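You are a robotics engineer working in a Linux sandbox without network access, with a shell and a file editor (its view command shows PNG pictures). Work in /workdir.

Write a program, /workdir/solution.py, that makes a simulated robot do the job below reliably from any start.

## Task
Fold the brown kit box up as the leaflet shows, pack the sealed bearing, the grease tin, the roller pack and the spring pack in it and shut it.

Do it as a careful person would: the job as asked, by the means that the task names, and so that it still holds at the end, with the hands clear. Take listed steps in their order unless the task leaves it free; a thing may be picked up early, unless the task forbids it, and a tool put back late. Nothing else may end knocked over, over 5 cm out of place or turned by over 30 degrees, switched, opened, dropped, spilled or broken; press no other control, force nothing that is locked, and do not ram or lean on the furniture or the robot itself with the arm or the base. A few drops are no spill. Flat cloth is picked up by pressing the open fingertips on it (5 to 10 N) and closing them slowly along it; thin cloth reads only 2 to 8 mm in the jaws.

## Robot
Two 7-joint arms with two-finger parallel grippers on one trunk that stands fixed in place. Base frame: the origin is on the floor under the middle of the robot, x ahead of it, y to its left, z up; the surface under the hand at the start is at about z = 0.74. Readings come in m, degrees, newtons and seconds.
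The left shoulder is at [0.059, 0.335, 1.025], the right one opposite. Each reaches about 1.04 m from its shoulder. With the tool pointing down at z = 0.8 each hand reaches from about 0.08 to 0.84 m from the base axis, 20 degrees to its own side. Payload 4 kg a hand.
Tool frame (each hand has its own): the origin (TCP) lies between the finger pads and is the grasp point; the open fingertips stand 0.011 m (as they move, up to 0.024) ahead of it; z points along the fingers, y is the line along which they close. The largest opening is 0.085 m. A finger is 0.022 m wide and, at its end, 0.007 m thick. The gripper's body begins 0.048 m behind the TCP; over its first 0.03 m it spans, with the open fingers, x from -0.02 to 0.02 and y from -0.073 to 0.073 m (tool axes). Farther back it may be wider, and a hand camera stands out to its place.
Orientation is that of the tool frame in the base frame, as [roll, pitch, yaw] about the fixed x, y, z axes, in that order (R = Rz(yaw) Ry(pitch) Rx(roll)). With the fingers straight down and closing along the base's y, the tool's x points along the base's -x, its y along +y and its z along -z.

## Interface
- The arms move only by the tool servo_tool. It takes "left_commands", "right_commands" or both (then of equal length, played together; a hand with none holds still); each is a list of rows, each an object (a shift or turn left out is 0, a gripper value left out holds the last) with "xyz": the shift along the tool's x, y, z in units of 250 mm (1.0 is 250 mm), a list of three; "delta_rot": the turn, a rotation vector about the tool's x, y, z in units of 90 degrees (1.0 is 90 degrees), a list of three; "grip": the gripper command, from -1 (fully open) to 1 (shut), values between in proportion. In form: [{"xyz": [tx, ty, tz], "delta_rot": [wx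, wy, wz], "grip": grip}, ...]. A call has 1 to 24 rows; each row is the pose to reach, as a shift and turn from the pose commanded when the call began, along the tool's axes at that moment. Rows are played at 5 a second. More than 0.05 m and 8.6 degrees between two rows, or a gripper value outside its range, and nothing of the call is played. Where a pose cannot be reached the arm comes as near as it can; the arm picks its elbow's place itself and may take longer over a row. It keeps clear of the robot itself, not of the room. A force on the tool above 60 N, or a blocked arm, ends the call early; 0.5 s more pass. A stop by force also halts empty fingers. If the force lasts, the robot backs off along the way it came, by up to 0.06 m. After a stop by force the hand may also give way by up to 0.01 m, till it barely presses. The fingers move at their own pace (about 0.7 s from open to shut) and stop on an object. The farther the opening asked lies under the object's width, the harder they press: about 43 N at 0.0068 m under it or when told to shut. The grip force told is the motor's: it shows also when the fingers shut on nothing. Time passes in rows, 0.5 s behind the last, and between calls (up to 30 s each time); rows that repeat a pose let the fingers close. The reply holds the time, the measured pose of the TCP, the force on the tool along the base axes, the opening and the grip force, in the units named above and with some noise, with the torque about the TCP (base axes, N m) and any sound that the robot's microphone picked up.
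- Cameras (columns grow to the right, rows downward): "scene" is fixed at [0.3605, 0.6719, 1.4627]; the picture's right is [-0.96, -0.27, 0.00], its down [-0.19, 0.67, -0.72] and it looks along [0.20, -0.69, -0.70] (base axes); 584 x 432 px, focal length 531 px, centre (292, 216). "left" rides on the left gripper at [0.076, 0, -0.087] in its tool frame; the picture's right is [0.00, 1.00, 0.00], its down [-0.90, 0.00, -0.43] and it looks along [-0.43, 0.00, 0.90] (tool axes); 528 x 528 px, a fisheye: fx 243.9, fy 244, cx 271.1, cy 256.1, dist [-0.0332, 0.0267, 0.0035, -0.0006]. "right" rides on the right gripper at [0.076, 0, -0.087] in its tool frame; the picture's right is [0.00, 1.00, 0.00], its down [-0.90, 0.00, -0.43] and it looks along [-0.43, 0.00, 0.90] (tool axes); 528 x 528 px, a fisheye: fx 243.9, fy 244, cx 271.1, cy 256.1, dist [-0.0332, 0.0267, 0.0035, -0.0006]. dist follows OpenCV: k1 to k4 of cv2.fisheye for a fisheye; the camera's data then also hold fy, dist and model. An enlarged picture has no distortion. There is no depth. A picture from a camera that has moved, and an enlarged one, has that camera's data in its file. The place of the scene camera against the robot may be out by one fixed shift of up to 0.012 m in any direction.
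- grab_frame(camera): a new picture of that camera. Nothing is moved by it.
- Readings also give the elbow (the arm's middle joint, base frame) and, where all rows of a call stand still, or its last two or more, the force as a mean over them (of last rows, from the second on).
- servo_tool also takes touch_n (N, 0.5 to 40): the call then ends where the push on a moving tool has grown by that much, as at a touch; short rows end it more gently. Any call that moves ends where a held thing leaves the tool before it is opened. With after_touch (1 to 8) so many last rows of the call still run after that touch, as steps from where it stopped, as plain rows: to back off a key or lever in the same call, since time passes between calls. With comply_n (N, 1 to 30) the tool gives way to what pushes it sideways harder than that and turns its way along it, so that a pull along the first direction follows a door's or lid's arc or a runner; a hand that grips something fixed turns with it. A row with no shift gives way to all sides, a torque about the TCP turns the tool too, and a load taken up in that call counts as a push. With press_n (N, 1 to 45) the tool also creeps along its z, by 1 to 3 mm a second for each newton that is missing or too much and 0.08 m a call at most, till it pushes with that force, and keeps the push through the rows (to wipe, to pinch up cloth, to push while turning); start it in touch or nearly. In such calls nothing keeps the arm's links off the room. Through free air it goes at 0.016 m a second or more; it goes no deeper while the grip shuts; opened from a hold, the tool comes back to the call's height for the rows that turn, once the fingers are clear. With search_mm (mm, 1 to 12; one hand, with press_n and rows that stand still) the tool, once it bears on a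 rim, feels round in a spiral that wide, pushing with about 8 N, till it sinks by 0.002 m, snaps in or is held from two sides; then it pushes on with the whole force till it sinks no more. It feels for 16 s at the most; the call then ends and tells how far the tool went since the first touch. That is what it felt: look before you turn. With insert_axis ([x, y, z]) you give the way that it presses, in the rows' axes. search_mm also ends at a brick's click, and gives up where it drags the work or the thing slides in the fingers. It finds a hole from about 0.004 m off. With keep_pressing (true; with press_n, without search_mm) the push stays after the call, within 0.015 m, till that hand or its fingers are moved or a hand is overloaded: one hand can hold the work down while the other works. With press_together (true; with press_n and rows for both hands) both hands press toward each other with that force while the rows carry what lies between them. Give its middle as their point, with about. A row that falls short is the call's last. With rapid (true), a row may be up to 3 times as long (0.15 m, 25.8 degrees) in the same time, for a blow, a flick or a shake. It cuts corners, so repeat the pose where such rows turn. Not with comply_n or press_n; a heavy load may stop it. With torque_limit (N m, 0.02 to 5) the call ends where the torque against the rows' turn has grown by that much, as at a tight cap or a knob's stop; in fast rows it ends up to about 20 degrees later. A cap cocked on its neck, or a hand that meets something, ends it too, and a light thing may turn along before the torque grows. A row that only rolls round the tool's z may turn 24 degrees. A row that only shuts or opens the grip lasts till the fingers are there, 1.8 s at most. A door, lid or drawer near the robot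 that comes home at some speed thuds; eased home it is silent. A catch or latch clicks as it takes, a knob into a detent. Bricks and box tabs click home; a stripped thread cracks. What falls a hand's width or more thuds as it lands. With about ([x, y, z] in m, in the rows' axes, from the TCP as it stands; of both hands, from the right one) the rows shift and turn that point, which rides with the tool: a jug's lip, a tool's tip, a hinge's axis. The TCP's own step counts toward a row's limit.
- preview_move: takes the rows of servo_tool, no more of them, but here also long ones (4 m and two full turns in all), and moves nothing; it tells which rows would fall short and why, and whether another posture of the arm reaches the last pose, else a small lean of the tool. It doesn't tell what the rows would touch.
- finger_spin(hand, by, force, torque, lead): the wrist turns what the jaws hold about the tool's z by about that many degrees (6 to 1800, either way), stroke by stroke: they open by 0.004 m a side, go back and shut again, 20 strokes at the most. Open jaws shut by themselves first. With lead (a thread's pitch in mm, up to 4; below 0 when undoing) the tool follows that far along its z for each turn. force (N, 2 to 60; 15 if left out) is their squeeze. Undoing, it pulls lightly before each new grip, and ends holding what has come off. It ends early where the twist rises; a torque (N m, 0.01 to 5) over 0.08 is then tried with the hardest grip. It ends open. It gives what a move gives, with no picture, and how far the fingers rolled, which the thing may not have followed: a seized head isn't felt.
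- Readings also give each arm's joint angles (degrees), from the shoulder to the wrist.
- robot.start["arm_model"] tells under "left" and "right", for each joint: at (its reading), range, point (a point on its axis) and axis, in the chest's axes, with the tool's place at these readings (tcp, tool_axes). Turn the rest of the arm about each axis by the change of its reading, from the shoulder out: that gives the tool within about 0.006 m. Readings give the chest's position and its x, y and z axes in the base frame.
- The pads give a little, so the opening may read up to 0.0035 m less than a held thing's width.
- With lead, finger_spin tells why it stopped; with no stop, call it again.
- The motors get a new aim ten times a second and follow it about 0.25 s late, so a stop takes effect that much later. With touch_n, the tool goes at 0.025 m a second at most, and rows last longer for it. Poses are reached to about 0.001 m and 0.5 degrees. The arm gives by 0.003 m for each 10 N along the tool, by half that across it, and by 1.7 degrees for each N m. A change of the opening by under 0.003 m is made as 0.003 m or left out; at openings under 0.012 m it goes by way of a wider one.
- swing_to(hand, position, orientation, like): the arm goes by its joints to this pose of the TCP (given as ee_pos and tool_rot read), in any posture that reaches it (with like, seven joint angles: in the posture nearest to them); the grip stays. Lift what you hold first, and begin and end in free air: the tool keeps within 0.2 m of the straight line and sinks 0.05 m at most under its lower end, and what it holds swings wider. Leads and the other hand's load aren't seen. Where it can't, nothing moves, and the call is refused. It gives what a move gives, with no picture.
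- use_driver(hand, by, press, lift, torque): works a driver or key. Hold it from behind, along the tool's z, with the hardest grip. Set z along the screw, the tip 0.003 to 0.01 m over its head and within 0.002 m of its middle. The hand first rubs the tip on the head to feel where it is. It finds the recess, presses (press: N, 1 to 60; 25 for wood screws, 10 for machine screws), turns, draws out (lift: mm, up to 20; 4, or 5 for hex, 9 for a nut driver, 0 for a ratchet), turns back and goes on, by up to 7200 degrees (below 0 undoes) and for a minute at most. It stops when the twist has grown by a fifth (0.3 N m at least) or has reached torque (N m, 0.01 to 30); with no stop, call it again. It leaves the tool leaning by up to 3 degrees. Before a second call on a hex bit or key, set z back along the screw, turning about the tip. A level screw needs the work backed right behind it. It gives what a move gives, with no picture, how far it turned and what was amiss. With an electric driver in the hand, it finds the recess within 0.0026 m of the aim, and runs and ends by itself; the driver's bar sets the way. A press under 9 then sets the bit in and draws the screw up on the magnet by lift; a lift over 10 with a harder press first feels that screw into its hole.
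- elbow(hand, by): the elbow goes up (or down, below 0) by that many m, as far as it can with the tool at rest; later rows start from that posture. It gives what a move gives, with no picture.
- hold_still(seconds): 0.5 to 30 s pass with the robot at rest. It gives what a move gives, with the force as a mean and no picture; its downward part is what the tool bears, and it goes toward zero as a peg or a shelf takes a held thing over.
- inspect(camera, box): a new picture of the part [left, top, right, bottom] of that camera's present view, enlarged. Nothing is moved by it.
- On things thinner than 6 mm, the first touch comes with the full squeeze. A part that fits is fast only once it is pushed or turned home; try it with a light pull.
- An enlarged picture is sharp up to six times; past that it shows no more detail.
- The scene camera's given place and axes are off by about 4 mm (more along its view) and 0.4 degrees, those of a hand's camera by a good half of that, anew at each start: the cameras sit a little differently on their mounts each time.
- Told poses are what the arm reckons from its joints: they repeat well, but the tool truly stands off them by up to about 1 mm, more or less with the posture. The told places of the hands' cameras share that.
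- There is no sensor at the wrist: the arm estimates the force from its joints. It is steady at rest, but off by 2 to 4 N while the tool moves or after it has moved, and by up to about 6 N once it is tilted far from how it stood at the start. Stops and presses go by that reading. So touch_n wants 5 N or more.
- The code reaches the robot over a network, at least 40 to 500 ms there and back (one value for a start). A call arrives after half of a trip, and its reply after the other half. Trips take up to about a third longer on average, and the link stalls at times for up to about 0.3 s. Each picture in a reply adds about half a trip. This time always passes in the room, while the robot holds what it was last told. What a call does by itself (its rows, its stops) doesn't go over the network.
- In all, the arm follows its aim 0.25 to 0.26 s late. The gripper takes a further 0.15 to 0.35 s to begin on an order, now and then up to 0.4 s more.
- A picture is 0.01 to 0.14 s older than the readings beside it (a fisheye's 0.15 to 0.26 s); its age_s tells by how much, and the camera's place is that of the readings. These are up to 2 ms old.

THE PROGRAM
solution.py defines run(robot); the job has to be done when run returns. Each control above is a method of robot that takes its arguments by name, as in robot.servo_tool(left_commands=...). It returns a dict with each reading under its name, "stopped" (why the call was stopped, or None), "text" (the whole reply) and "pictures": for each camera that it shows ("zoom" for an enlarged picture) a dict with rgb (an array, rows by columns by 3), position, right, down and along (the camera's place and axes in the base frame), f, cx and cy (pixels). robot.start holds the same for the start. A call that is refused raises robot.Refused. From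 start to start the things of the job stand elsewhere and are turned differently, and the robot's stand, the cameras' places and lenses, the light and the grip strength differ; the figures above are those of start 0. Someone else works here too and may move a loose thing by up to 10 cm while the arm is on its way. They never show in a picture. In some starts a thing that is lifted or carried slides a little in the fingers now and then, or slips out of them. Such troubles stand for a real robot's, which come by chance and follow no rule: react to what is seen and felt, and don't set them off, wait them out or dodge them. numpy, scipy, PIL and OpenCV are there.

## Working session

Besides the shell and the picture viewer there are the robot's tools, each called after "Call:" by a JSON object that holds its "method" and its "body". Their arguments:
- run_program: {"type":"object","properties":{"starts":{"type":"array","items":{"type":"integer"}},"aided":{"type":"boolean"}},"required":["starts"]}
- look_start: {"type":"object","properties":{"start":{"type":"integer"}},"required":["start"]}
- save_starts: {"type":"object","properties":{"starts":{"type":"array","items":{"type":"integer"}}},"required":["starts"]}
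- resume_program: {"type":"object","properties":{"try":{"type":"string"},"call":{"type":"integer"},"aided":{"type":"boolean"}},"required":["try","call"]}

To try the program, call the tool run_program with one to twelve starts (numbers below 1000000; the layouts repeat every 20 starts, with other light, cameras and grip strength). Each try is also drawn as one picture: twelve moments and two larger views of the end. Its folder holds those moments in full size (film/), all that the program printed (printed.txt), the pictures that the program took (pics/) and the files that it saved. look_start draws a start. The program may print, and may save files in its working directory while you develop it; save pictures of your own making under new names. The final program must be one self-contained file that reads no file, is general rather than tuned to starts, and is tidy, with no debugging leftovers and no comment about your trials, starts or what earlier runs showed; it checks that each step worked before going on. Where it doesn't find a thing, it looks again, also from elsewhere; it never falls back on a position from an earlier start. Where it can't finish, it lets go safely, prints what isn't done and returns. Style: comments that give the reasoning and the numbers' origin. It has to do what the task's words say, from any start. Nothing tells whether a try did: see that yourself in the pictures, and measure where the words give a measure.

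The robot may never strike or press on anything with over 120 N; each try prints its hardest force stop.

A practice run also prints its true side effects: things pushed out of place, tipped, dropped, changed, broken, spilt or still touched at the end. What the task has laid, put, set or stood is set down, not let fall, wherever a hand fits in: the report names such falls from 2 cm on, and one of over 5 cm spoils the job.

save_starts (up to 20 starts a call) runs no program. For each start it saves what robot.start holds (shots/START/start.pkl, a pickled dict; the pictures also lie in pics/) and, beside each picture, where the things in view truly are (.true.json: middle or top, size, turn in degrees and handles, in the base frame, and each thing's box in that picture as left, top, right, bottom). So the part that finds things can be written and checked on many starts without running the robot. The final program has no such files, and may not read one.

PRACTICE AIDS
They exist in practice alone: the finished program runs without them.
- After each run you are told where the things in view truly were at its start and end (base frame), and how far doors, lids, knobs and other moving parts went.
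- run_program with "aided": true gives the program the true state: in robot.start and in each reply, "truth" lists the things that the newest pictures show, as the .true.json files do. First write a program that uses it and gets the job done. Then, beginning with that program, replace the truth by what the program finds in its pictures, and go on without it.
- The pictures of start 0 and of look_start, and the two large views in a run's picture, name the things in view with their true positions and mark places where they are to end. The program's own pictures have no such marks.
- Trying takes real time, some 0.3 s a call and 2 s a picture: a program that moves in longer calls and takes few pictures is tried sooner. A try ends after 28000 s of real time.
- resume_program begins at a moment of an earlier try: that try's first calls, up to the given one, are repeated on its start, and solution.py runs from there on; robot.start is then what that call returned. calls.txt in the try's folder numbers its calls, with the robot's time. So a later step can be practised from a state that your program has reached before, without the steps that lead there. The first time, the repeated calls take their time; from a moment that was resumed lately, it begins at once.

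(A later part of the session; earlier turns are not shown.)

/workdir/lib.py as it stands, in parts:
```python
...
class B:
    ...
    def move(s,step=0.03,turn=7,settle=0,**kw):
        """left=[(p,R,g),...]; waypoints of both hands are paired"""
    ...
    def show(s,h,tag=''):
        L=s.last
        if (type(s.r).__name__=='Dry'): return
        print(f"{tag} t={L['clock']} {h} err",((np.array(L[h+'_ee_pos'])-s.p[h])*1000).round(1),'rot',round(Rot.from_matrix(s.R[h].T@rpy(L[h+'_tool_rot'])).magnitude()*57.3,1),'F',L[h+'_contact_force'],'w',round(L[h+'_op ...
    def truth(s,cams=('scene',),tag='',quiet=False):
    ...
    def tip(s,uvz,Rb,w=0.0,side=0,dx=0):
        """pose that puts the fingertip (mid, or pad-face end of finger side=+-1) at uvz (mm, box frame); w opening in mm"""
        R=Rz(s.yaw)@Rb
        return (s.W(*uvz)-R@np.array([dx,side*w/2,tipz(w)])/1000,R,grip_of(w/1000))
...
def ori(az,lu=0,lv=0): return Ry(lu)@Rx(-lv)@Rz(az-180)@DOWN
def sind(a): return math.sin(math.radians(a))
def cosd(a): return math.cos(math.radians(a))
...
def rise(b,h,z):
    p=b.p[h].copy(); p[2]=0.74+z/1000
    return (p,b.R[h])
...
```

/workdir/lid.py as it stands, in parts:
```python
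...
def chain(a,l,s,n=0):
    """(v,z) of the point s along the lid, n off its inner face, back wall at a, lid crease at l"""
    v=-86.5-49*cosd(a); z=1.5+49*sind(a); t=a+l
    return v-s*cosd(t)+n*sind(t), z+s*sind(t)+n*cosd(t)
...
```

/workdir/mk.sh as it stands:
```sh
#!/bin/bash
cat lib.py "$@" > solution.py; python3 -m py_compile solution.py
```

View /workdir/pics/a.png

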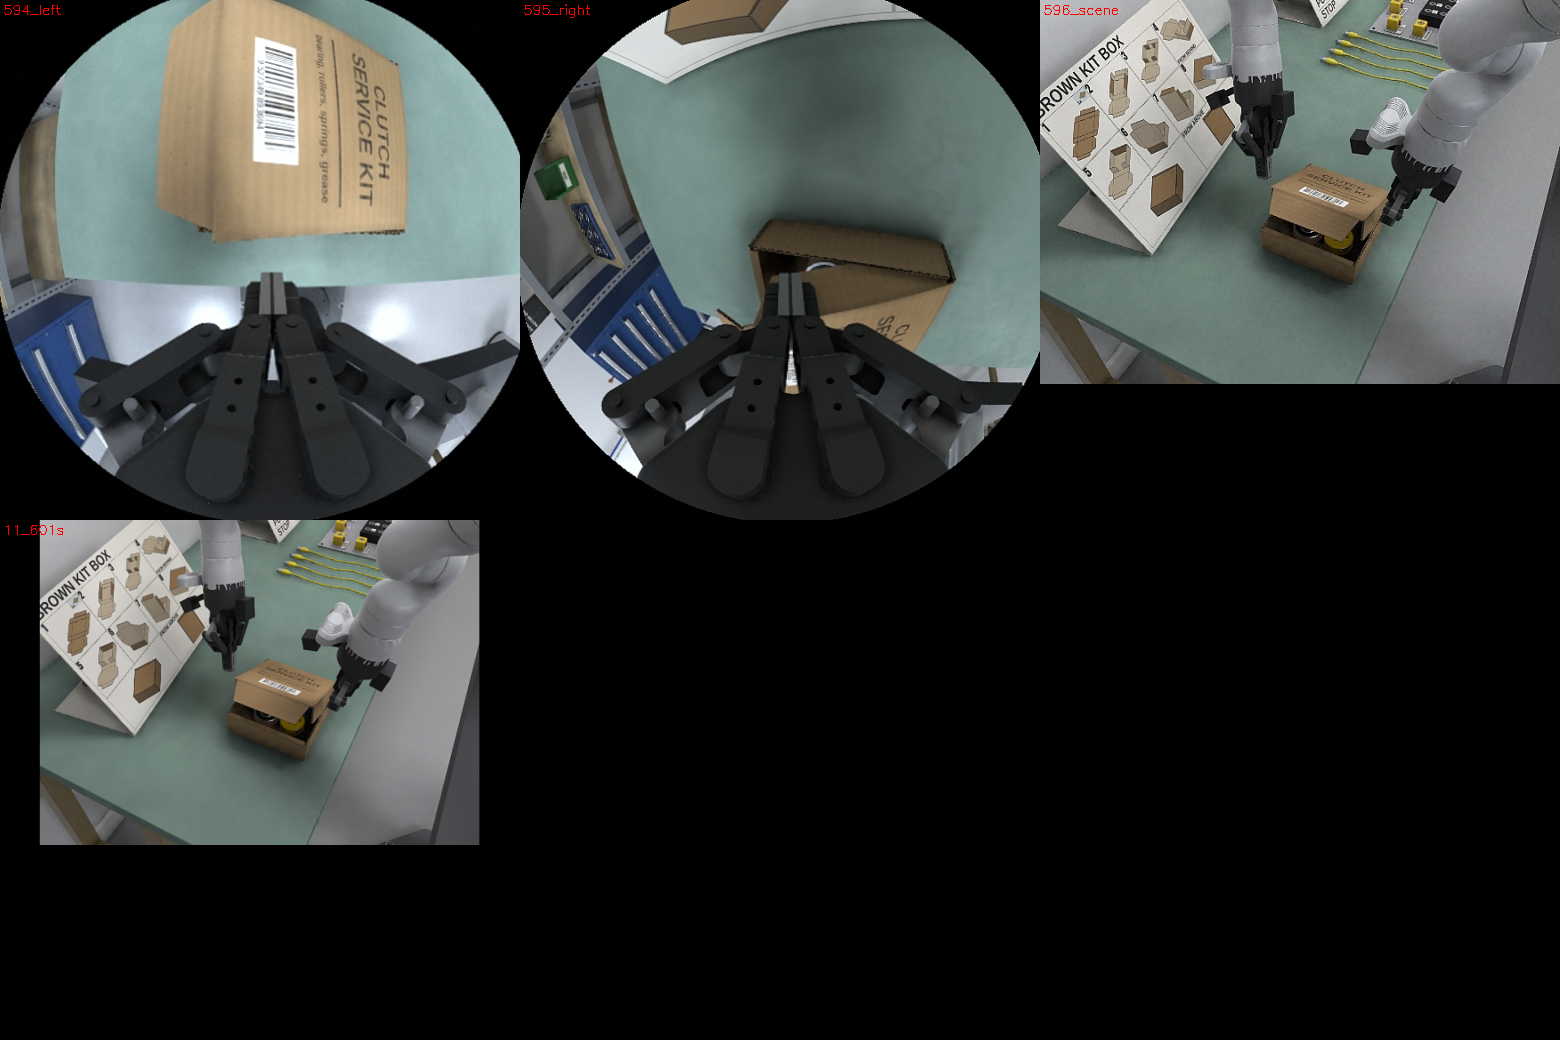

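```bash
cd /workdir && cat > e1.py <<'EOF'
ONLY=("B","lid","Lw","Rw","flap")
def run(robot):
    b=B(robot); b.truth(['left','right','scene'])
    c0=b.c.copy()
    def look(tag): print(tag,b.last['left_contact_force'],b.last['right_contact_force'],b.last['left_opening']); b.truth(['left','right','scene']); b.c=c0; b.yaw=0
    Rr=ori(0,0,-30)
    b.move(left=[rise(b,'left',190)],right=[rise(b,'right',190)])
    b.move(left=[b.tip((-60,60,190),ori(0,0,15),85)],right=[b.tip((60,-130,170),Rr,0)])
    b.move(right=[b.tip((0,-120,120),Rr,0),b.tip((0,-110,36),Rr,0),b.tip((0,-95,36),Rr,0)]); look('bumper')
    def P(phi,th,lean,off=0,r=30):
        H=np.array(chain(89,91-phi,163)); ps=phi-th
        q=H+r*np.array([cosd(ps),sind(ps)])+(1.5+off)*np.array([-sind(ps),cosd(ps)])
        return b.tip((0,*q),ori(0,0,lean),85,-1)
    b.move(left=[P(27,52,15,30),P(27,52,15,2)]); look('at')
    for phi,th,l in ((30,65,15),(30,80,15),(29,92,15),(25,102,15),(19,106,15),(14,105,15),(10,102,15),(8,100,15)):
        b.move(left=[P(phi,th,l)],step=.006,settle=1); look(f'{phi},{th}')
EOF
./mk.sh tray.py lid.py e1.py
```

```text
(no output)
```

Call:
{"method": "resume_program", "body": {"try": "runs/042_start10", "call": 537, "aided": true}}

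```text
start 10: the program ran to its end; ended at 626 s after 45 calls; force stops 0; side effects: kit box roll is still touched; kit box inner is still touched; kit box flap is still touched; kit box back is still touched; picture: runs/043_start10/film.png
truly, at the start (base frame, m): brown kit box middle [0.488, 0.03, 0.741], turned -170.0 degrees; sealed bearing middle [0.623, 0.344, 0.749], turned -6.0 degrees; brown kit box inside top [0.489, 0.029, 0.743], turned -170.0 degrees; grease tin middle [0.513, 0.323, 0.75], turned -162.0 degrees; roller pack middle [0.538, -0.351, 0.751], turned 155.0 degrees; spring pack middle [0.738, -0.27, 0.751], turned -7.0 degrees; brown kit box inner wall middle [0.459, 0.194, 0.741], turned to 0.0 degrees (shut 90.0, open 0.0); brown kit box wall top middle [0.464, 0.167, 0.741], turned to -0.0 degrees (shut 90.0, open 0.0); brown kit box front wall middle [0.469, 0.14, 0.741], turned to -0.0 degrees (shut 90.0, open 0.0); brown kit box left front ear middle [0.573, 0.16, 0.741], turned to -0.0 degrees (shut 90.0, open 0.0); brown kit box right front ear middle [0.364, 0.122, 0.741], turned to -0.0 degrees (shut 90.0, open 0.0); brown kit box right back ear middle [0.404, -0.097, 0.741], turned to 0.0 degrees (shut 90.0, open 0.0); brown kit box right lid wing middle [0.433, -0.204, 0.741], turned to 0.0 degrees (shut 90.0, open 0.0); brown kit box back wall middle [0.508, -0.079, 0.741], turned to -0.0 degrees (shut 90.0, open 0.0); brown kit box lid middle [0.527, -0.183, 0.741], turned to 0.0 degrees (shut 90.0, open 0.0); brown kit box left side middle [0.593, 0.049, 0.741], turned to 0.0 degrees (shut 90.0, open 0.0)
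truly, at the end (base frame, m): brown kit box middle [0.501, 0.08, 0.741], turned 180.0 degrees; brown kit box lid flap middle [0.501, 0.152, 0.801], turned to 102.5 degrees (shut 90.0, open 0.0); brown kit box back wall middle [0.5, -0.007, 0.766], turned to 89.2 degrees (shut 90.0, open 0.0); brown kit box lid middle [0.501, 0.073, 0.806], turned to 79.9 degrees (shut 90.0, open 0.0); brown kit box wall top middle [0.501, 0.163, 0.791], turned to 90.1 degrees (shut 90.0, open 0.0); brown kit box front wall middle [0.501, 0.167, 0.766], turned to 89.5 degrees (shut 90.0, open 0.0); brown kit box left back ear middle [0.555, -0.003, 0.766], turned to 92.0 degrees (shut 90.0, open 0.0); brown kit box left front ear middle [0.553, 0.163, 0.766], turned to 89.7 degrees (shut 90.0, open 0.0); brown kit box left lid wing middle [0.578, 0.079, 0.788], turned to 87.5 degrees (shut 90.0, open 0.0); brown kit box right lid wing middle [0.423, 0.08, 0.788], turned to 87.5 degrees (shut 90.0, open 0.0); brown kit box left side middle [0.582, 0.08, 0.766], turned to 89.2 degrees (shut 90.0, open 0.0); brown kit box right side middle [0.419, 0.08, 0.766], turned to 89.2 degrees (shut 90.0, open 0.0); box leaflet middle [0.86, 0.067, 0.873], turned -83.0 degrees; yellow lead middle [0.572, -0.402, 0.743]; yellow plug middle [0.419, -0.402, 0.747], turned -90.0 degrees; yellow lead middle [0.572, -0.448, 0.743]
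truly, parts that move: brown kit box inner wall turns from 90 (shut) to 0 (open) degrees: 0 at the start, 0 to 89 on the way, 89 at the end; brown kit box wall top turns from 90 (shut) to 0 (open) degrees: -0 at the start, -0 to 90.2 on the way, 90.1 at the end; brown kit box front wall turns from 90 (shut) to 0 (open) degrees: -0 at the start, -0 to 89.5 on the way, 89.5 at the end; brown kit box left front ear turns from 90 (shut) to 0 (open) degrees: -0 at the start, -0 to 89.7 on the way, 89.7 at the end; brown kit box right front ear turns from 90 (shut) to 0 (open) degrees: -0 at the start, -0 to -0 on the way, -0 at the end; brown kit box right back ear turns from 90 (shut) to 0 (open) degrees: 0 at the start, 0 to 96.4 on the way, 96.4 at the end; brown kit box right lid wing turns from 90 (shut) to 0 (open) degrees: 0 at the start, 0 to 93.3 on the way, 87.5 at the end; brown kit box back wall turns from 90 (shut) to 0 (open) degrees: -0 at the start, -0 to 89.4 on the way, 89.2 at the end
  T  ([0.501, 0.08], 0.0, 0) B=87 Lw=87 lid=66 flap=52 Rw=87
bumper [1.8, 2.3, -2.0] [1.9, -1.6, -0.5] 0.0851
  T  ([0.501, 0.08], 0.0, 0) B=89 Lw=87 lid=62 flap=52 Rw=87
at [2.4, 0.0, 0.8] [1.5, -1.6, 0.0] 0.0851
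  T  ([0.501, 0.08], 0.0, 0) B=89 Lw=87 lid=62 flap=54 Rw=87
30,65 [1.5, 0.5, -0.5] [1.9, -1.3, -0.2] 0.0851
  T  ([0.501, 0.08], 0.0, 0) B=89 Lw=87 lid=62 flap=58 Rw=87
30,80 [2.4, 3.0, 2.1] [1.8, -1.7, -0.2] 0.0851
  T  ([0.501, 0.08], 0.0, 0) B=89 Lw=87 lid=62 flap=74 Rw=87
29,92 [4.0, 1.9, 1.8] [1.7, -1.6, -0.2] 0.0851
  T  ([0.501, 0.08], 0.0, 0) B=89 Lw=87 lid=63 flap=89 Rw=87
25,102 [2.2, 2.8, 0.0] [1.8, -1.8, -0.3] 0.0851
  T  ([0.501, 0.08], 0.0, 0) B=89 Lw=87 lid=67 flap=99 Rw=87
19,106 [2.1, 4.6, 1.3] [1.6, -2.3, -0.2] 0.0851
  T  ([0.501, 0.08], 0.0, 0) B=89 Lw=87 lid=73 flap=103 Rw=87
14,105 [4.9, 4.2, -0.2] [1.9, -1.6, -0.2] 0.0851
  T  ([0.501, 0.08], 0.0, 0) B=89 Lw=87 lid=77 flap=102 Rw=87
10,102 [2.3, 4.5, 5.3] [1.8, -1.6, 0.0] 0.0856
  T  ([0.501, 0.08], 0.0, 0) B=89 Lw=88 lid=80 flap=102 Rw=88
8,100 [2.3, 5.5, 8.9] [2.0, -2.0, -0.1] 0.0869
  T  ([0.501, 0.08], 0.0, 0) B=89 Lw=88 lid=80 flap=102 Rw=88
```

```bash
cd /workdir && cat > e1.py <<'EOF'
ONLY=("B","lid","Lw","Rw","flap")
def run(robot):
    b=B(robot); b.truth(['left','right','scene'])
    c0=b.c.copy()
    def look(tag): print(tag,b.last['left_contact_force'],b.last['right_contact_force'],b.last['left_opening']); b.truth(['left','right','scene']); b.c=c0; b.yaw=0
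    Rr=ori(0,0,-30)
    b.move(left=[rise(b,'left',190)],right=[rise(b,'right',190)])
    b.move(left=[b.tip((-60,60,190),ori(0,0,15),85)],right=[b.tip((60,-130,170),Rr,0)])
    b.move(right=[b.tip((0,-120,120),Rr,0),b.tip((0,-110,36),Rr,0),b.tip((0,-95,36),Rr,0)]); 
    def P(phi,th,lean,off=0,r=28):
        H=np.array(chain(89,91-phi,163)); ps=phi-th
        q=H+r*np.array([cosd(ps),sind(ps)])+(1.5+off)*np.array([-sind(ps),cosd(ps)])
        return b.tip((0,*q),ori(0,0,lean),85,-1)
    b.move(left=[P(27,52,15,30),P(27,52,15,2)]); 
    b.move(left=[P(phi,th,15) for phi,th in ((30,65),(30,80),(29,92),(25,102),(19,106),(14,105),(11,103))],step=.006,settle=1); look('in')
    b.move(left=[P(11,103,15,10),P(14,103,15,12)],step=.006);b.move(left=[rise(b,'left',130)]); look('free')
    R=ori(0,0,15)
    b.move(left=[b.tip((0,60,100),R,0)],settle=2)
    for z in (70,62,56,53,51,49,47):
        b.move(left=[b.tip((0,60,z),R,0)],settle=2,step=.008); b.show('left',str(z)); look(z)
    b.move(left=[b.tip((0,60,100),R,0)],right=[b.tip((0,-115,36),Rr,0)],step=.01); look('free')
    b.move(left=[b.tip((-40,120,190),R,0)],right=[b.tip((0,-150,190),Rr,0)]); look('free')
    robot.hold_still(seconds=30); look('30')
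    robot.hold_still(seconds=30); look('60')
EOF
./mk.sh tray.py lid.py e1.py
```

```text
(no output)
```

Call:
{"method": "resume_program", "body": {"try": "runs/042_start10", "call": 537, "aided": true}}

```text
start 10: the program ran to its end; ended at 699 s after 61 calls; force stops 0; side effects: none; picture: runs/044_start10/film.png
truly, at the start (base frame, m): brown kit box middle [0.488, 0.03, 0.741], turned -170.0 degrees; sealed bearing middle [0.623, 0.344, 0.749], turned -6.0 degrees; brown kit box inside top [0.489, 0.029, 0.743], turned -170.0 degrees; grease tin middle [0.513, 0.323, 0.75], turned -162.0 degrees; roller pack middle [0.538, -0.351, 0.751], turned 155.0 degrees; spring pack middle [0.738, -0.27, 0.751], turned -7.0 degrees; brown kit box inner wall middle [0.459, 0.194, 0.741], turned to 0.0 degrees (shut 90.0, open 0.0); brown kit box wall top middle [0.464, 0.167, 0.741], turned to -0.0 degrees (shut 90.0, open 0.0); brown kit box front wall middle [0.469, 0.14, 0.741], turned to -0.0 degrees (shut 90.0, open 0.0); brown kit box left front ear middle [0.573, 0.16, 0.741], turned to -0.0 degrees (shut 90.0, open 0.0); brown kit box right front ear middle [0.364, 0.122, 0.741], turned to -0.0 degrees (shut 90.0, open 0.0); brown kit box right back ear middle [0.404, -0.097, 0.741], turned to 0.0 degrees (shut 90.0, open 0.0); brown kit box right lid wing middle [0.433, -0.204, 0.741], turned to 0.0 degrees (shut 90.0, open 0.0); brown kit box back wall middle [0.508, -0.079, 0.741], turned to -0.0 degrees (shut 90.0, open 0.0); brown kit box lid middle [0.527, -0.183, 0.741], turned to 0.0 degrees (shut 90.0, open 0.0); brown kit box left side middle [0.593, 0.049, 0.741], turned to 0.0 degrees (shut 90.0, open 0.0)
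truly, at the end (base frame, m): brown kit box inside top [0.501, 0.078, 0.743], turned 180.0 degrees; brown kit box wall top middle [0.501, 0.163, 0.791], turned to 90.1 degrees (shut 90.0, open 0.0); brown kit box front wall middle [0.501, 0.167, 0.766], turned to 89.4 degrees (shut 90.0, open 0.0); brown kit box inner wall middle [0.501, 0.16, 0.766], turned to 89.1 degrees (shut 90.0, open 0.0); brown kit box lid flap middle [0.501, 0.156, 0.766], turned to 88.2 degrees (shut 90.0, open 0.0); brown kit box back wall middle [0.5, -0.007, 0.766], turned to 89.8 degrees (shut 90.0, open 0.0); brown kit box lid middle [0.501, 0.075, 0.788], turned to 91.9 degrees (shut 90.0, open 0.0); brown kit box right lid wing middle [0.423, 0.078, 0.769], turned to 87.8 degrees (shut 90.0, open 0.0); brown kit box right side middle [0.419, 0.08, 0.766], turned to 89.6 degrees (shut 90.0, open 0.0); brown kit box left lid wing middle [0.578, 0.077, 0.769], turned to 87.8 degrees (shut 90.0, open 0.0); brown kit box left side middle [0.582, 0.08, 0.766], turned to 89.4 degrees (shut 90.0, open 0.0); yellow plug middle [0.419, -0.402, 0.747], turned -90.0 degrees; yellow lead middle [0.572, -0.402, 0.743]; box leaflet middle [0.86, 0.067, 0.873], turned -83.0 degrees; yellow plug middle [0.419, -0.448, 0.747], turned -90.0 degrees; yellow lead middle [0.572, -0.448, 0.743]
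truly, parts that move: brown kit box inner wall turns from 90 (shut) to 0 (open) degrees: 0 at the start, 0 to 89.1 on the way, 89.1 at the end; brown kit box wall top turns from 90 (shut) to 0 (open) degrees: -0 at the start, -0 to 90.2 on the way, 90.1 at the end; brown kit box front wall turns from 90 (shut) to 0 (open) degrees: -0 at the start, -0 to 89.4 on the way, 89.4 at the end; brown kit box left front ear turns from 90 (shut) to 0 (open) degrees: -0 at the start, -0 to 89.6 on the way, 89.6 at the end; brown kit box right front ear turns from 90 (shut) to 0 (open) degrees: -0 at the start, -0 to -0 on the way, -0 at the end; brown kit box right back ear turns from 90 (shut) to 0 (open) degrees: 0 at the start, 0 to 0 on the way, 0 at the end; brown kit box right lid wing turns from 90 (shut) to 0 (open) degrees: 0 at the start, 0 to 87.8 on the way, 87.8 at the end; brown kit box back wall turns from 90 (shut) to 0 (open) degrees: -0 at the start, -0 to 89.9 on the way, 89.8 at the end
  T  ([0.501, 0.08], 0.0, 0) B=87 Lw=87 lid=66 flap=52 Rw=87
in [2.8, 5.0, 3.0] [1.1, -2.5, -0.5] 0.0851
  T  ([0.501, 0.08], 0.0, 0) B=90 Lw=88 lid=80 flap=99 Rw=88
free [1.1, 2.3, -1.2] [1.0, -2.2, -0.7] 0.0851
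  T  ([0.501, 0.08], 0.0, 0) B=90 Lw=88 lid=80 flap=95 Rw=88
70 t=619.7 left err [-0.2  0.1 -0.2] rot 0.3 F [1.6, 1.7, 1.2] w 0.0
70 [1.6, 1.7, 1.2] [0.8, -2.2, -0.1] 0.0
  T  ([0.501, 0.08], 0.0, 0) B=90 Lw=88 lid=84 flap=94 Rw=88
62 t=621.6 left err [-0.1  0.4 -0.1] rot 0.3 F [2.9, 2.6, 0.1] w 0.0
62 [2.9, 2.6, 0.1] [1.0, -2.1, -0.2] 0.0
  T  ([0.501, 0.08], 0.0, 0) B=90 Lw=88 lid=87 flap=92 Rw=88
56 t=623.5 left err [0.  0.5 0.1] rot 0.3 F [2.2, 3.7, 1.3] w 0.0
56 [2.2, 3.7, 1.3] [1.0, -1.8, -0.4] 0.0
  T  ([0.501, 0.08], 0.0, 0) B=90 Lw=88 lid=89 flap=91 Rw=88
53 t=625.4 left err [-0.3  0.4  0.4] rot 0.3 F [2.4, 1.2, 1.9] w 0.0
53 [2.4, 1.2, 1.9] [1.1, -1.8, -0.1] 0.0
  T  ([0.501, 0.08], 0.0, 0) B=90 Lw=88 lid=90 flap=90 Rw=88
51 t=627.3 left err [-0.3  0.4  1.1] rot 0.3 F [2.6, 1.1, 2.8] w 0.0
51 [2.6, 1.1, 2.8] [1.0, -1.8, -0.3] 0.0
  T  ([0.501, 0.08], 0.0, 0) B=90 Lw=88 lid=90 flap=90 Rw=88
49 t=629.2 left err [-0.3  0.6  1.2] rot 0.3 F [2.1, 1.3, 3.2] w 0.0
49 [2.1, 1.3, 3.2] [1.3, -1.5, -0.2] 0.0
  T  ([0.501, 0.08], 0.0, 0) B=90 Lw=88 lid=91 flap=89 Rw=88
47 t=631.1 left err [0.  0.5 1.1] rot 0.3 F [2.1, 1.9, 3.1] w 0.0
47 [2.1, 1.9, 3.1] [1.2, -1.7, -0.3] 0.0
  T  ([0.501, 0.08], 0.0, 0) B=90 Lw=88 lid=92 flap=88 Rw=88
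free [3.5, 1.3, -1.6] [0.8, 1.8, -0.8] 0.0
  T  ([0.501, 0.08], 0.0, 0) B=90 Lw=88 lid=92 flap=88 Rw=88
free [2.0, 1.6, -2.5] [1.1, 0.4, -1.8] 0.0
  T  None B=90 Lw=88 lid=92 flap=88 Rw=88
30 [2.0, 1.6, -2.5] [1.1, 0.4, -1.8] 0.0
  T  None B=90 Lw=88 lid=92 flap=88 Rw=88
60 [2.0, 1.6, -2.5] [1.1, 0.4, -1.8] 0.0
  T  None B=90 Lw=88 lid=92 flap=88 Rw=88
```

View /workdir/runs/044_start10/film.png

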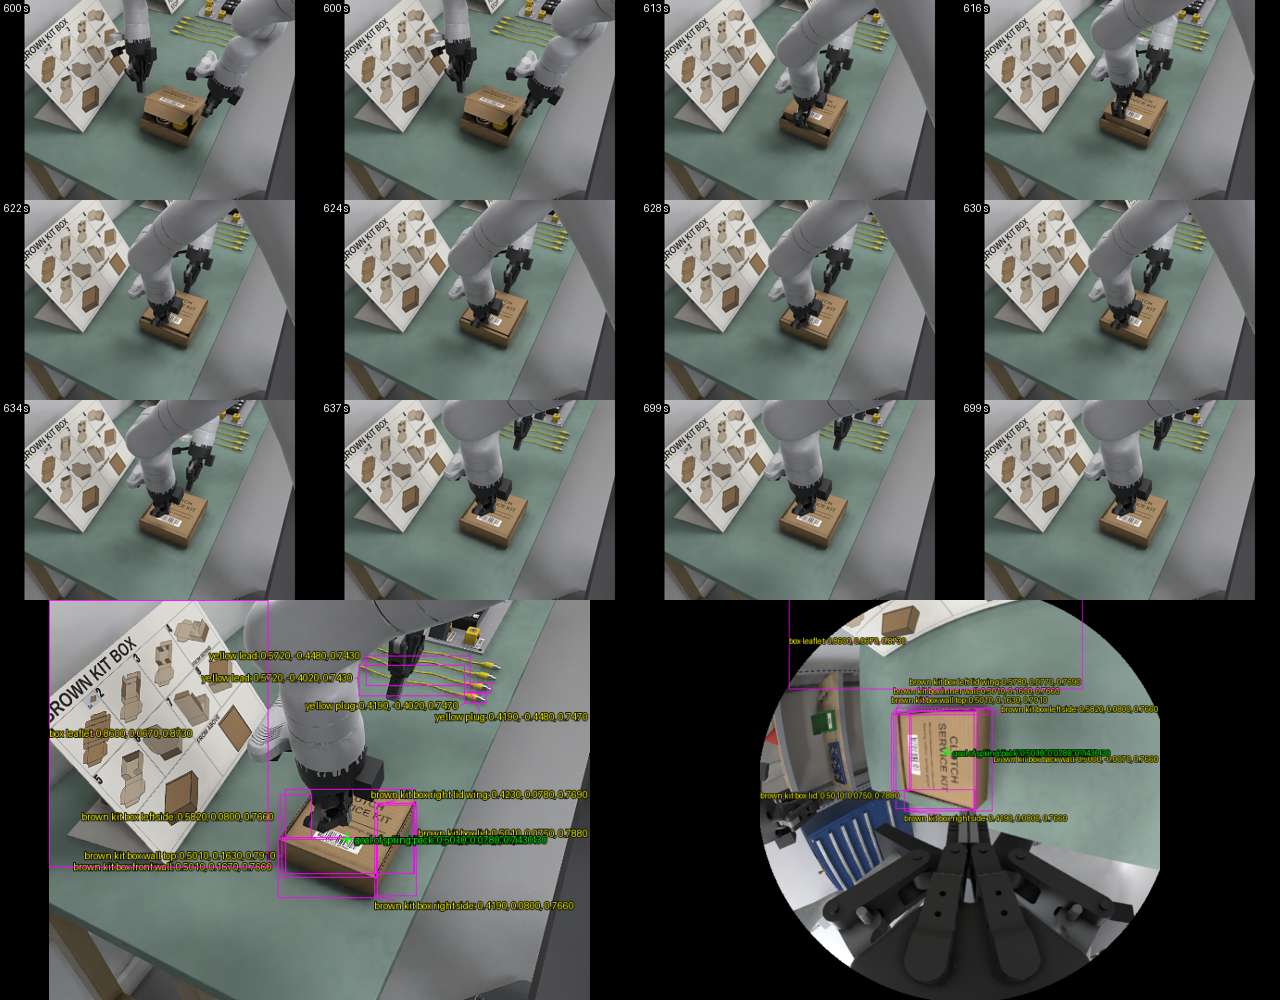

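```bash
cd /workdir
cp e1.py close_e1.py; cat lay.py dry.py; cat true_poses.json; cat shots/3/pics/*scene.true.json | head -c 2500
```

```text
import json,glob,numpy as np,cv2
TP=json.load(open('true_poses.json'))
OUT=[(81.5,187.5),(81.5,142),(127,142),(129.3,83),(129.3,-83),(127,-138),(81.5,-138),(85,-144),(105,-163),(117,-188),(117,-276),(71,-298),(60,-338.4)]
OUT=np.array(OUT+[(-u,v) for u,v in OUT[::-1]],float)
edge=[.405,.425,.255,.41,.245,.395,.35,.31,.405,.24,.345,.35,.40,.31,.355,.395,.34,.40,.245,.245]
ims=[];ITEMS={}
for i in range(20):
    x,y,a=TP[i]; T={}
    for f in glob.glob(f'shots/{i}/pics/*.true.json'):
        d=json.load(open(f))
        for t in (d if isinstance(d,list) else d['things']): T[t['name']]=t
    c,s=np.cos(np.radians(a)),np.sin(np.radians(a)); R=np.array([[c,-s],[s,c]])
    im=np.full((400,500,3),255,np.uint8); P=lambda p:(int(250-p[1]*450),int(400-(p[0]-.15)*450))
    cv2.polylines(im,[np.array([P(R@o/1000+[x,y]) for o in OUT])],True,(60,100,150),2)
    cv2.line(im,P((edge[i],.6)),P((edge[i],-.6)),(0,150,0)); cv2.line(im,P((.15,0)),P((1,0)),(200,200,200))
    o=f'{i:2d} ({x:.2f},{y:5.2f},{a:4.0f}) '
    for n,col in (('sealed bearing',(0,0,0)),('grease tin',(0,200,230)),('roller pack',(200,80,0)),('spring pack',(0,120,255)),('box leaflet',(0,0,255))):
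        if n not in T: o+=' '*18; continue
        t=T[n]; p=np.array(t['centre'][:2]); uv=R.T@(p-[x,y])*1000; ITEMS.setdefault(i,{})[n]=t
        if 'pack' in n or 'leaf' in n:
            w=np.radians(t['yaw']); Q=np.array([[np.cos(w),-np.sin(w)],[np.sin(w),np.cos(w)]]); h=np.array(t['size'][:2])/2
            cv2.polylines(im,[np.array([P(Q@(h*k)+p) for k in ((1,1),(1,-1),(-1,-1),(-1,1))])],True,col,2)
        else: cv2.circle(im,P(p),11,col,2)
        o+=f' {n[:4]}({uv[0]:4.0f},{uv[1]:4.0f})  '
    print(o); cv2.putText(im,str(i),(5,20),0,.7,(0,0,0),2); cv2.rectangle(im,(0,0),(499,399),(0,0,0)); ims.append(im)
cv2.imwrite('pics/a.png',cv2.resize(np.vstack([np.hstack(ims[k:k+5]) for k in range(0,20,5)]),None,fx=.75,fy=.75,interpolation=cv2.INTER_AREA))
"""Offline stand-in for the robot: kinematics only."""
import numpy as np, pickle, json, sys, importlib.util, traceback
from scipy.spatial.transform import Rotation as Rot
from lib import world_spheres, gap
def rv(a,t):
    K=np.array([[0,-a[2],a[1]],[a[2],0,-a[0]],[-a[1],a[0],0]]); return np.eye(3)+np.sin(t)*K+(1-np.cos(t))*K@K
class Arm:
    def __init__(s,m,chest):
        s.q0=np.radians(m['at']);s.P=np.array(m['point'])+chest;s.A=np.array(m['axis']);s.A/=np.linalg.norm(s.A,axis=1)[:,None]
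        s.t=np.array(m['tcp'])+chest;s.R=Rot.from_matrix(np.array(m['tool_axes']).T).as_matrix();s.lim=np.radians(m['range']);s.q=s.q0.copy()
    def fk(s,q):
        R=np.eye(3);t=np.zeros(3);P=[];A=[]
        for i in range(7):
            p=R@s.P[i]+t;a=R@s.A[i];P.append(p);A.append(a);Q=rv(a,q[i]-s.q0[i]);R=Q@R;t=Q@(t-p)+p
        return R@s.t+t,R@s.R,np.array(P),np.array(A)
    def ik(s,p,R,q=None,n=12,null=0.03):
        q=s.q.copy() if q is None else q.copy()
        for it in range(n):
            t,Rc,P,A=s.fk(q);e=np.r_[p-t,0.3*Rot.from_matrix(R@Rc.T).as_rotvec()]
            J=np.r_[np.cross(A,t-P).T,0.3*A.T];Ji=J.T@np.linalg.inv(J@J.T+1e-4*np.eye(6))
            g=-np.clip(q-(s.lim[:,1]-.35),0,9)*5+np.clip(s.lim[:,0]+.35-q,0,9)*5;g[2]-=q[2]
            d=Ji@e+(np.eye(7)-Ji@J)@g*null*(it<n-3);d*=min(1,.4/np.abs(d).max());q=np.clip(q+d,s.lim[:,0],s.lim[:,1])
            if it>2 and np.abs(e).max()<2e-4: break
        return q,np.abs(e).max()
class Dry:
    dry=True
    class Refused(Exception): pass
    def __init__(s,i):
        s.i=i;s.start=pickle.load(open(f'shots/{i}/start.pkl','rb'));S=s.start
        s.arm={h:Arm(S['arm_model'][h],np.array(S['chest position'])) for h in('left','right')}
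        s.pose={h:[np.array(S[h+'_ee_pos']),Rot.from_euler('xyz',S[h+'_tool_rot'],degrees=True).as_matrix(),-1] for h in s.arm}
        x,y,a=json.load(open('true_poses.json'))[i]
        s.truth=[dict(name='brown kit box',centre=[x,y,.741],yaw=a+180,tilt=0)];s.t=0;s.issues={};s.c=np.array([x,y,.74]);s.a=np.radians(a);s.calls=0
    def reply(s):
        r=dict(stopped=None,text='',clock=round(s.t,1),truth=s.truth,pictures={});s.calls+=1
        for h,(p,R,g) in s.pose.items():
            r.update({h+'_ee_pos':list(p),h+'_tool_rot':list(Rot.from_matrix(R).as_euler('xyz',degrees=True)),h+'_contact_force':[0,0,0],h+'_moment':[0,0,0],h+'_opening':(1-g)*.0425,h+'_joint angles':list(np.degrees(s.arm[h].q)),h+'_grip_force':0})
        return r
    def note(s,kind,val):
        st=[f for f in traceback.extract_stack() if f.filename.endswith('solution.py') and f.name not in('move','run','swing','press','play')]
        k=(kind,f'{st[0].name}:{st[0].lineno}' if st else 'run');s.issues[k]=max(s.issues.get(k,-1e9),round(val))
    def check(s,h,err):
        q=s.arm[h].q;l=s.arm[h].lim
        if err>.002: s.note(h[0]+' unreached',err*1000)
        m=np.degrees(np.minimum(q-l[:,0],l[:,1]-q))
        if m.min()<6: s.note(h[0]+f' limit j{m.argmin()+1}',6-m.min())
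        A,r=world_spheres(*s.pose[h]);u=(A[:,0]-s.c[0])*np.cos(s.a)+(A[:,1]-s.c[1])*np.sin(s.a)
        over=(u+r-(.18+.35*(A[:,2]-.74)))[A[:,2]<1.05]
        if len(over) and over.max()>0: s.note(h[0]+' leaflet',over.max()*1000)
        low=(.745+r-A[:,2])[r>.01].max()
        if low>0 and not any(f.name=='press' for f in traceback.extract_stack()): s.note(h[0]+' bench',low*1000)
        L=[]
        for k in s.arm:
            P=s.arm[k].fk(s.arm[k].q)[2];L.append(np.vstack([np.linspace(P[1],P[3],8),np.linspace(P[3],P[5],8),np.linspace(P[5],P[6],4)]))
        d=np.linalg.norm(L[0][:,None]-L[1][None],axis=2).min()
        if d<.12: s.note('links',(.12-d)*1000)
    def servo_tool(s,**kw):
        base={h:list(s.pose[h]) for h in s.arm};prev={h:list(s.pose[h]) for h in s.arm}
        n=len(kw.get('left_commands') or kw['right_commands']);assert n<=24
        for i in range(n):
            for h in s.arm:
                if h+'_commands' not in kw: continue
                row=kw[h+'_commands'][i];p,R,_=base[h]
                new=[p+R@np.array(row.get('xyz',[0,0,0]))*.25,R@Rot.from_rotvec(np.array(row.get('delta_rot',[0,0,0]))*90,degrees=True).as_matrix(),row.get('grip',s.pose[h][2])]
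                assert np.linalg.norm(new[0]-s.pose[h][0])<=.05 and np.degrees(Rot.from_matrix(s.pose[h][1].T@new[1]).magnitude())<=8.6
                s.pose[h]=new;q,e=s.arm[h].ik(new[0],new[1]);j=np.degrees(np.abs(q-s.arm[h].q)).max();s.arm[h].q=q
                if j>25: s.note(h[0]+' jump',j)
                if i%2==0 or i==n-1: s.check(h,e)
        s.t+=n*.2+.7;return s.reply()
    def swing_to(s,hand,position,orientation,like=None):
        R=Rot.from_euler('xyz',orientation,degrees=True).as_matrix();a=s.arm[hand]
        a.q,e=a.ik(np.array(position),R,np.radians(like) if like else None,60);s.pose[hand][:2]=np.array(position),R;s.check(hand,e);s.t+=5;return s.reply()
    def grab_frame(s,**k): return s.reply()
    inspect=hold_still=elbow=grab_frame
if __name__=='__main__':
    sp=importlib.util.spec_from_file_location('solution','/workdir/solution.py');m=importlib.util.module_from_spec(sp);sp.loader.exec_module(m)
    for i in map(int,sys.argv[1:]):
        r=Dry(i);m.run(r);print(i,'t',round(r.t),'calls',r.calls,'; '.join(f'{k[0]}@{k[1]}={v}' for k,v in r.issues.items()))
[[0.552214079516671, 0.04962036388298738, 11.269066141678998], [0.5850491305937024, -0.04869080484816426, -12.554657324864309], [0.4421475617552053, 0.012213964311281772, 8.913368270163508], [0.5676804561158005, 0.0157857237854183, -28.077082117889063], [0.5341055271213999, 0.1892677657054371, -0.34579659821798714], [0.5829938081988804, 0.02612058237884605, 22.187047855418456], [0.5266354694764566, 0.15561226600277256, -16.05000160334538], [0.45796996716160915, 0.09389482490999515, -26.743165769965515], [0.5862936797315556, 0.1696489390207777, -12.362929575073224], [0.4384145233178461, 0.063481616421844, -31.534386596518402], [0.48825948772594635, 0.03024697974542586, 10.122426301925541], [0.483680274750709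, -0.010217000851306909, 17.100449904979374], [0.5521900628341013, 0.030425196578022874, -24.816763840121325], [0.4507520226512116, 0.11431971117826531, -41.06492648158553], [0.5762292008538856, -0.01209111733227626, -3.7812402379124705], [0.5592006848770873, -0.00019903588700301983, -13.65919728134378], [0.5449751924939702, -0.03172932417951387, 28.379336505428235], [0.6307023246859342, -0.030001051680937474, 12.726274085307356], [0.40829320529623525, 0.04573120564847023, -25.857597353019685], [0.4808970624653955, 0.0701317967686983, 8.208185753147534]]{"time_s": 0.0, "things": [{"name": "brown kit box", "centre": [0.568, 0.016, 0.741], "size": [0.163, 0.173, 0.003], "yaw": 152.0, "tilt": 0, "foot_top_z": [0.74, 0.743], "box": [236, 176, 322, 238]}, {"name": "sealed bearing", "centre": [0.702, 0.244, 0.749], "size": [0.052, 0.052, 0.018], "yaw": 133.0, "tilt": 0, "foot_top_z": [0.74, 0.758], "box": [279, 115, 301, 134]}, {"name": "brown kit box inside", "top": [0.567, 0.014, 0.743], "size": [0.136, 0.136], "yaw": 152.0}, {"name": "grease tin", "centre": [0.433, 0.254, 0.75], "size": [0.049, 0.049, 0.02], "yaw": -131.0, "tilt": 0, "foot_top_z": [0.74, 0.76], "box": [167, 144, 191, 165]}, {"name": "roller pack", "centre": [0.466, -0.343, 0.751], "size": [0.056, 0.036, 0.022], "yaw": -97.0, "tilt": 0, "foot_top_z": [0.74, 0.762], "box": [305, 347, 341, 392]}, {"name": "spring pack", "centre": [0.612, -0.391, 0.751], "size": [0.056, 0.036, 0.022], "yaw": 43.0, "tilt": 0, "foot_top_z": [0.74, 0.762], "box": [403, 334, 435, 378]}, {"name": "brown kit box right front ear", "centre": [0.527, 0.165, 0.741], "handles": [[0.541, 0.183, 0.741]], "moves": "turns", "axis": [0.88, -0.47, 0.0], "pivot": [0.513, 0.139, 0.741], "now": -0.0, "shut_open": [90.0, 0.0], "box": [222, 159, 243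, 177]}, {"name": "brown kit box right side", "centre": [0.474, 0.066, 0.741], "moves": "turns", "axis": [0.47, 0.88, 0.0], "pivot": [0.496, 0.054, 0.741], "now": 0.0, "shut_open": [90.0, 0.0], "box": [211, 177, 244, 236]}, {"name": "brown kit box front wall", "centre": [0.62, 0.114, 0.741], "moves": "turns", "axis": [0.88, -0.47, 0.0], "pivot": [0.609, 0.092, 0.741], "now": -0.0, "shut_open": [90.0, 0.0], "box": [272, 161, 321, 177]}, {"name": "brown kit box wall top", "centre": [0.633, 0.139, 0.741], "moves": "turns", "axis": [0.88, -0.47, 0.0], "pivot": [0.632, 0.136, 0.741], "now": -0.0, "shut_open": [90.0, 0.0], "box": [272, 159, 319, 162]}, {"name": "brown kit box inner wall", "centre": [0.646, 0.163, 0.741], "handles": [[0.654, 0.177, 0.741]], "moves": "turns", "axis": [0.88, -0.47, 0.0], "pivot": [0.635, 0.142, 0.741], "now": 0.0, "shut_open": [90.0, 0.0], "box": [271, 145, 319, 160]}, {"name": "brown kit box right back ear", "centre": [0.422, -0.032, 0.741], "handles": [[0.416, -0.053, 0.741]], "moves": "turns", "axis": [-0.88, 0.47, 0.0], "pivot": [0.435, -0.008, 0.741], "now": 0.0, "shut_open": [90.0, 0.0], "box": [210, 235, 235, 259]}, {"name": "brown kit box left front ear", "centre": [0.714, 0.065, 0.741], "handles": [[0.716,
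```

```bash
cd /workdir && python3 lay.py; cat tab2.py; ls shots/3/pics
```

```text
 0 (0.55, 0.05,  11)  seal( -51, 254)   grea(  42, 244)   roll(-121,-398)   spri(  -3,-410)                    
 1 (0.59,-0.05, -13)  seal(-153, 260)   grea(  12, 274)   roll( 115,-358)   spri( 189,-270)                    
 2 (0.44, 0.01,   9)  seal( -65, 274)   grea( 158, 220)   roll( 204,-394)   spri(-183,-360)                    
 3 (0.57, 0.02, -28)  seal(  11, 265)   grea(-231, 147)   roll(  79,-364)   spri( 231,-338)                    
 4 (0.53, 0.19,  -0)  seal(-228, 204)   grea( -47, 283)   roll(-212,-340)   spri(  22,-429)                    
 5 (0.58, 0.03,  22)  seal(  65, 370)   grea( 150, 322)   roll(-183,-146)   spri(-225,-239)                    
 6 (0.53, 0.16, -16)  seal(-137, 193)   grea( 165, 173)   roll(  76,-446)   spri(   1,-380)                    
 7 (0.46, 0.09, -27)  seal(-177, 152)   grea(  95, 279)   roll(  83,-381)   spri( 219,-305)   box ( 352,  58)  
 8 (0.59, 0.17, -12)  seal(-141, 197)   grea( 134, 213)   roll( -57,-395)   spri( 271,-362)                    
 9 (0.44, 0.06, -32)  seal(-120, 274)   grea( 136, 287)   roll( 117,-398)   spri( 220,-206)                    
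10 (0.49, 0.03,  10)  seal( 188, 285)   grea(  76, 284)   roll( -18,-384)   spri( 193,-339)                    
11 (0.48,-0.01,  17)  seal( 100, 279)   grea( 296, 106)   roll(  52,-406)   spri(-139,-333)                    
12 (0.55, 0.03, -25)  seal(-171, 181)   grea(  90, 296)   roll( 290,-205)   spri( 275,-299)                    
13 (0.45, 0.11, -41)  seal(-224, 157)   grea(-162, 242)   roll( 328,-229)   spri( 174,-262)   box ( 365, 117)  
14 (0.58,-0.01,  -4)  seal(  85, 316)   grea(-147, 284)   roll(-105,-335)   spri(-161,-147)                    
15 (0.56,-0.00, -14)  seal(-111, 265)   grea( 164, 324)   roll( 263,-210)   spri( 190,-254)                    
16 (0.54,-0.03,  28)  seal(  40, 319)   grea( 273, 176)   roll(-250,-242)   spri(-144,-338)                    
17 (0.63,-0.03,  13)  seal( 263, 167)   grea(   7, 360)   roll(-217,-323)   spri( -28,-376)                    
18 (0.41, 0.05, -26)  seal(-170, 164)   grea(  -7, 279)   roll( 244,-380)   spri( 338,-285)   box ( 285, 161)  
19 (0.48, 0.07,   8)  seal( -95, 340)   grea(   5, 315)   roll( 151,-276)   spri(-179, -63)   box ( 315, -31)  
import json,numpy as np,glob
D=[]
for i in range(20):
    P={}
    for c in ['scene','left','right']:
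        for t in json.load(open(f'shots/{i}/pics/000_{c}.true.json'))['things']:
            n=t['name'].replace('brown kit box ','')
            if n=='brown kit box': P['base']=t['centre'][:2]; yaw=np.radians(t['yaw']-180)
            if 'pivot' in t:
                P[n+'.c']=t['centre'][:2];P[n+'.p']=t['pivot'][:2]
                if 'handles' in t: P[n+'.h']=t['handles'][0][:2]
    D.append([P,np.array(P['base']),yaw])
for it in range(20):
    M={}
    for P,c,y in D:
        R=np.array([[np.cos(y),np.sin(y)],[-np.sin(y),np.cos(y)]])
        for k,p in P.items(): M.setdefault(k,[]).append(R@(np.array(p)-c))
    N={k:len(v) for k,v in M.items()}; S={k:np.std(v,0) for k,v in M.items()}
    M={k:np.mean(v,0) for k,v in M.items()}
    for d in D:
        A=np.array([M[k] for k in d[0]]);Bq=np.array(list(d[0].values()))
        a=A-A.mean(0);b=Bq-Bq.mean(0)
        y=np.arctan2((a[:,0]*b[:,1]-a[:,1]*b[:,0]).sum(),(a*b).sum())
        R=np.array([[np.cos(y),-np.sin(y)],[np.sin(y),np.cos(y)]])
        d[1]=Bq.mean(0)-R@A.mean(0);d[2]=y
for k in sorted(M): print(k,(M[k]*1000).round(1),N[k],end=' | ')
json.dump([[*d[1],np.degrees(d[2])%360-(360 if np.degrees(d[2])%360>180 else 0)] for d in D],open('true_poses.json','w'))
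000_left.json
000_left.png
000_left.true.json
000_right.json
000_right.png
000_right.true.json
000_scene.json
000_scene.png
000_scene.true.json
```

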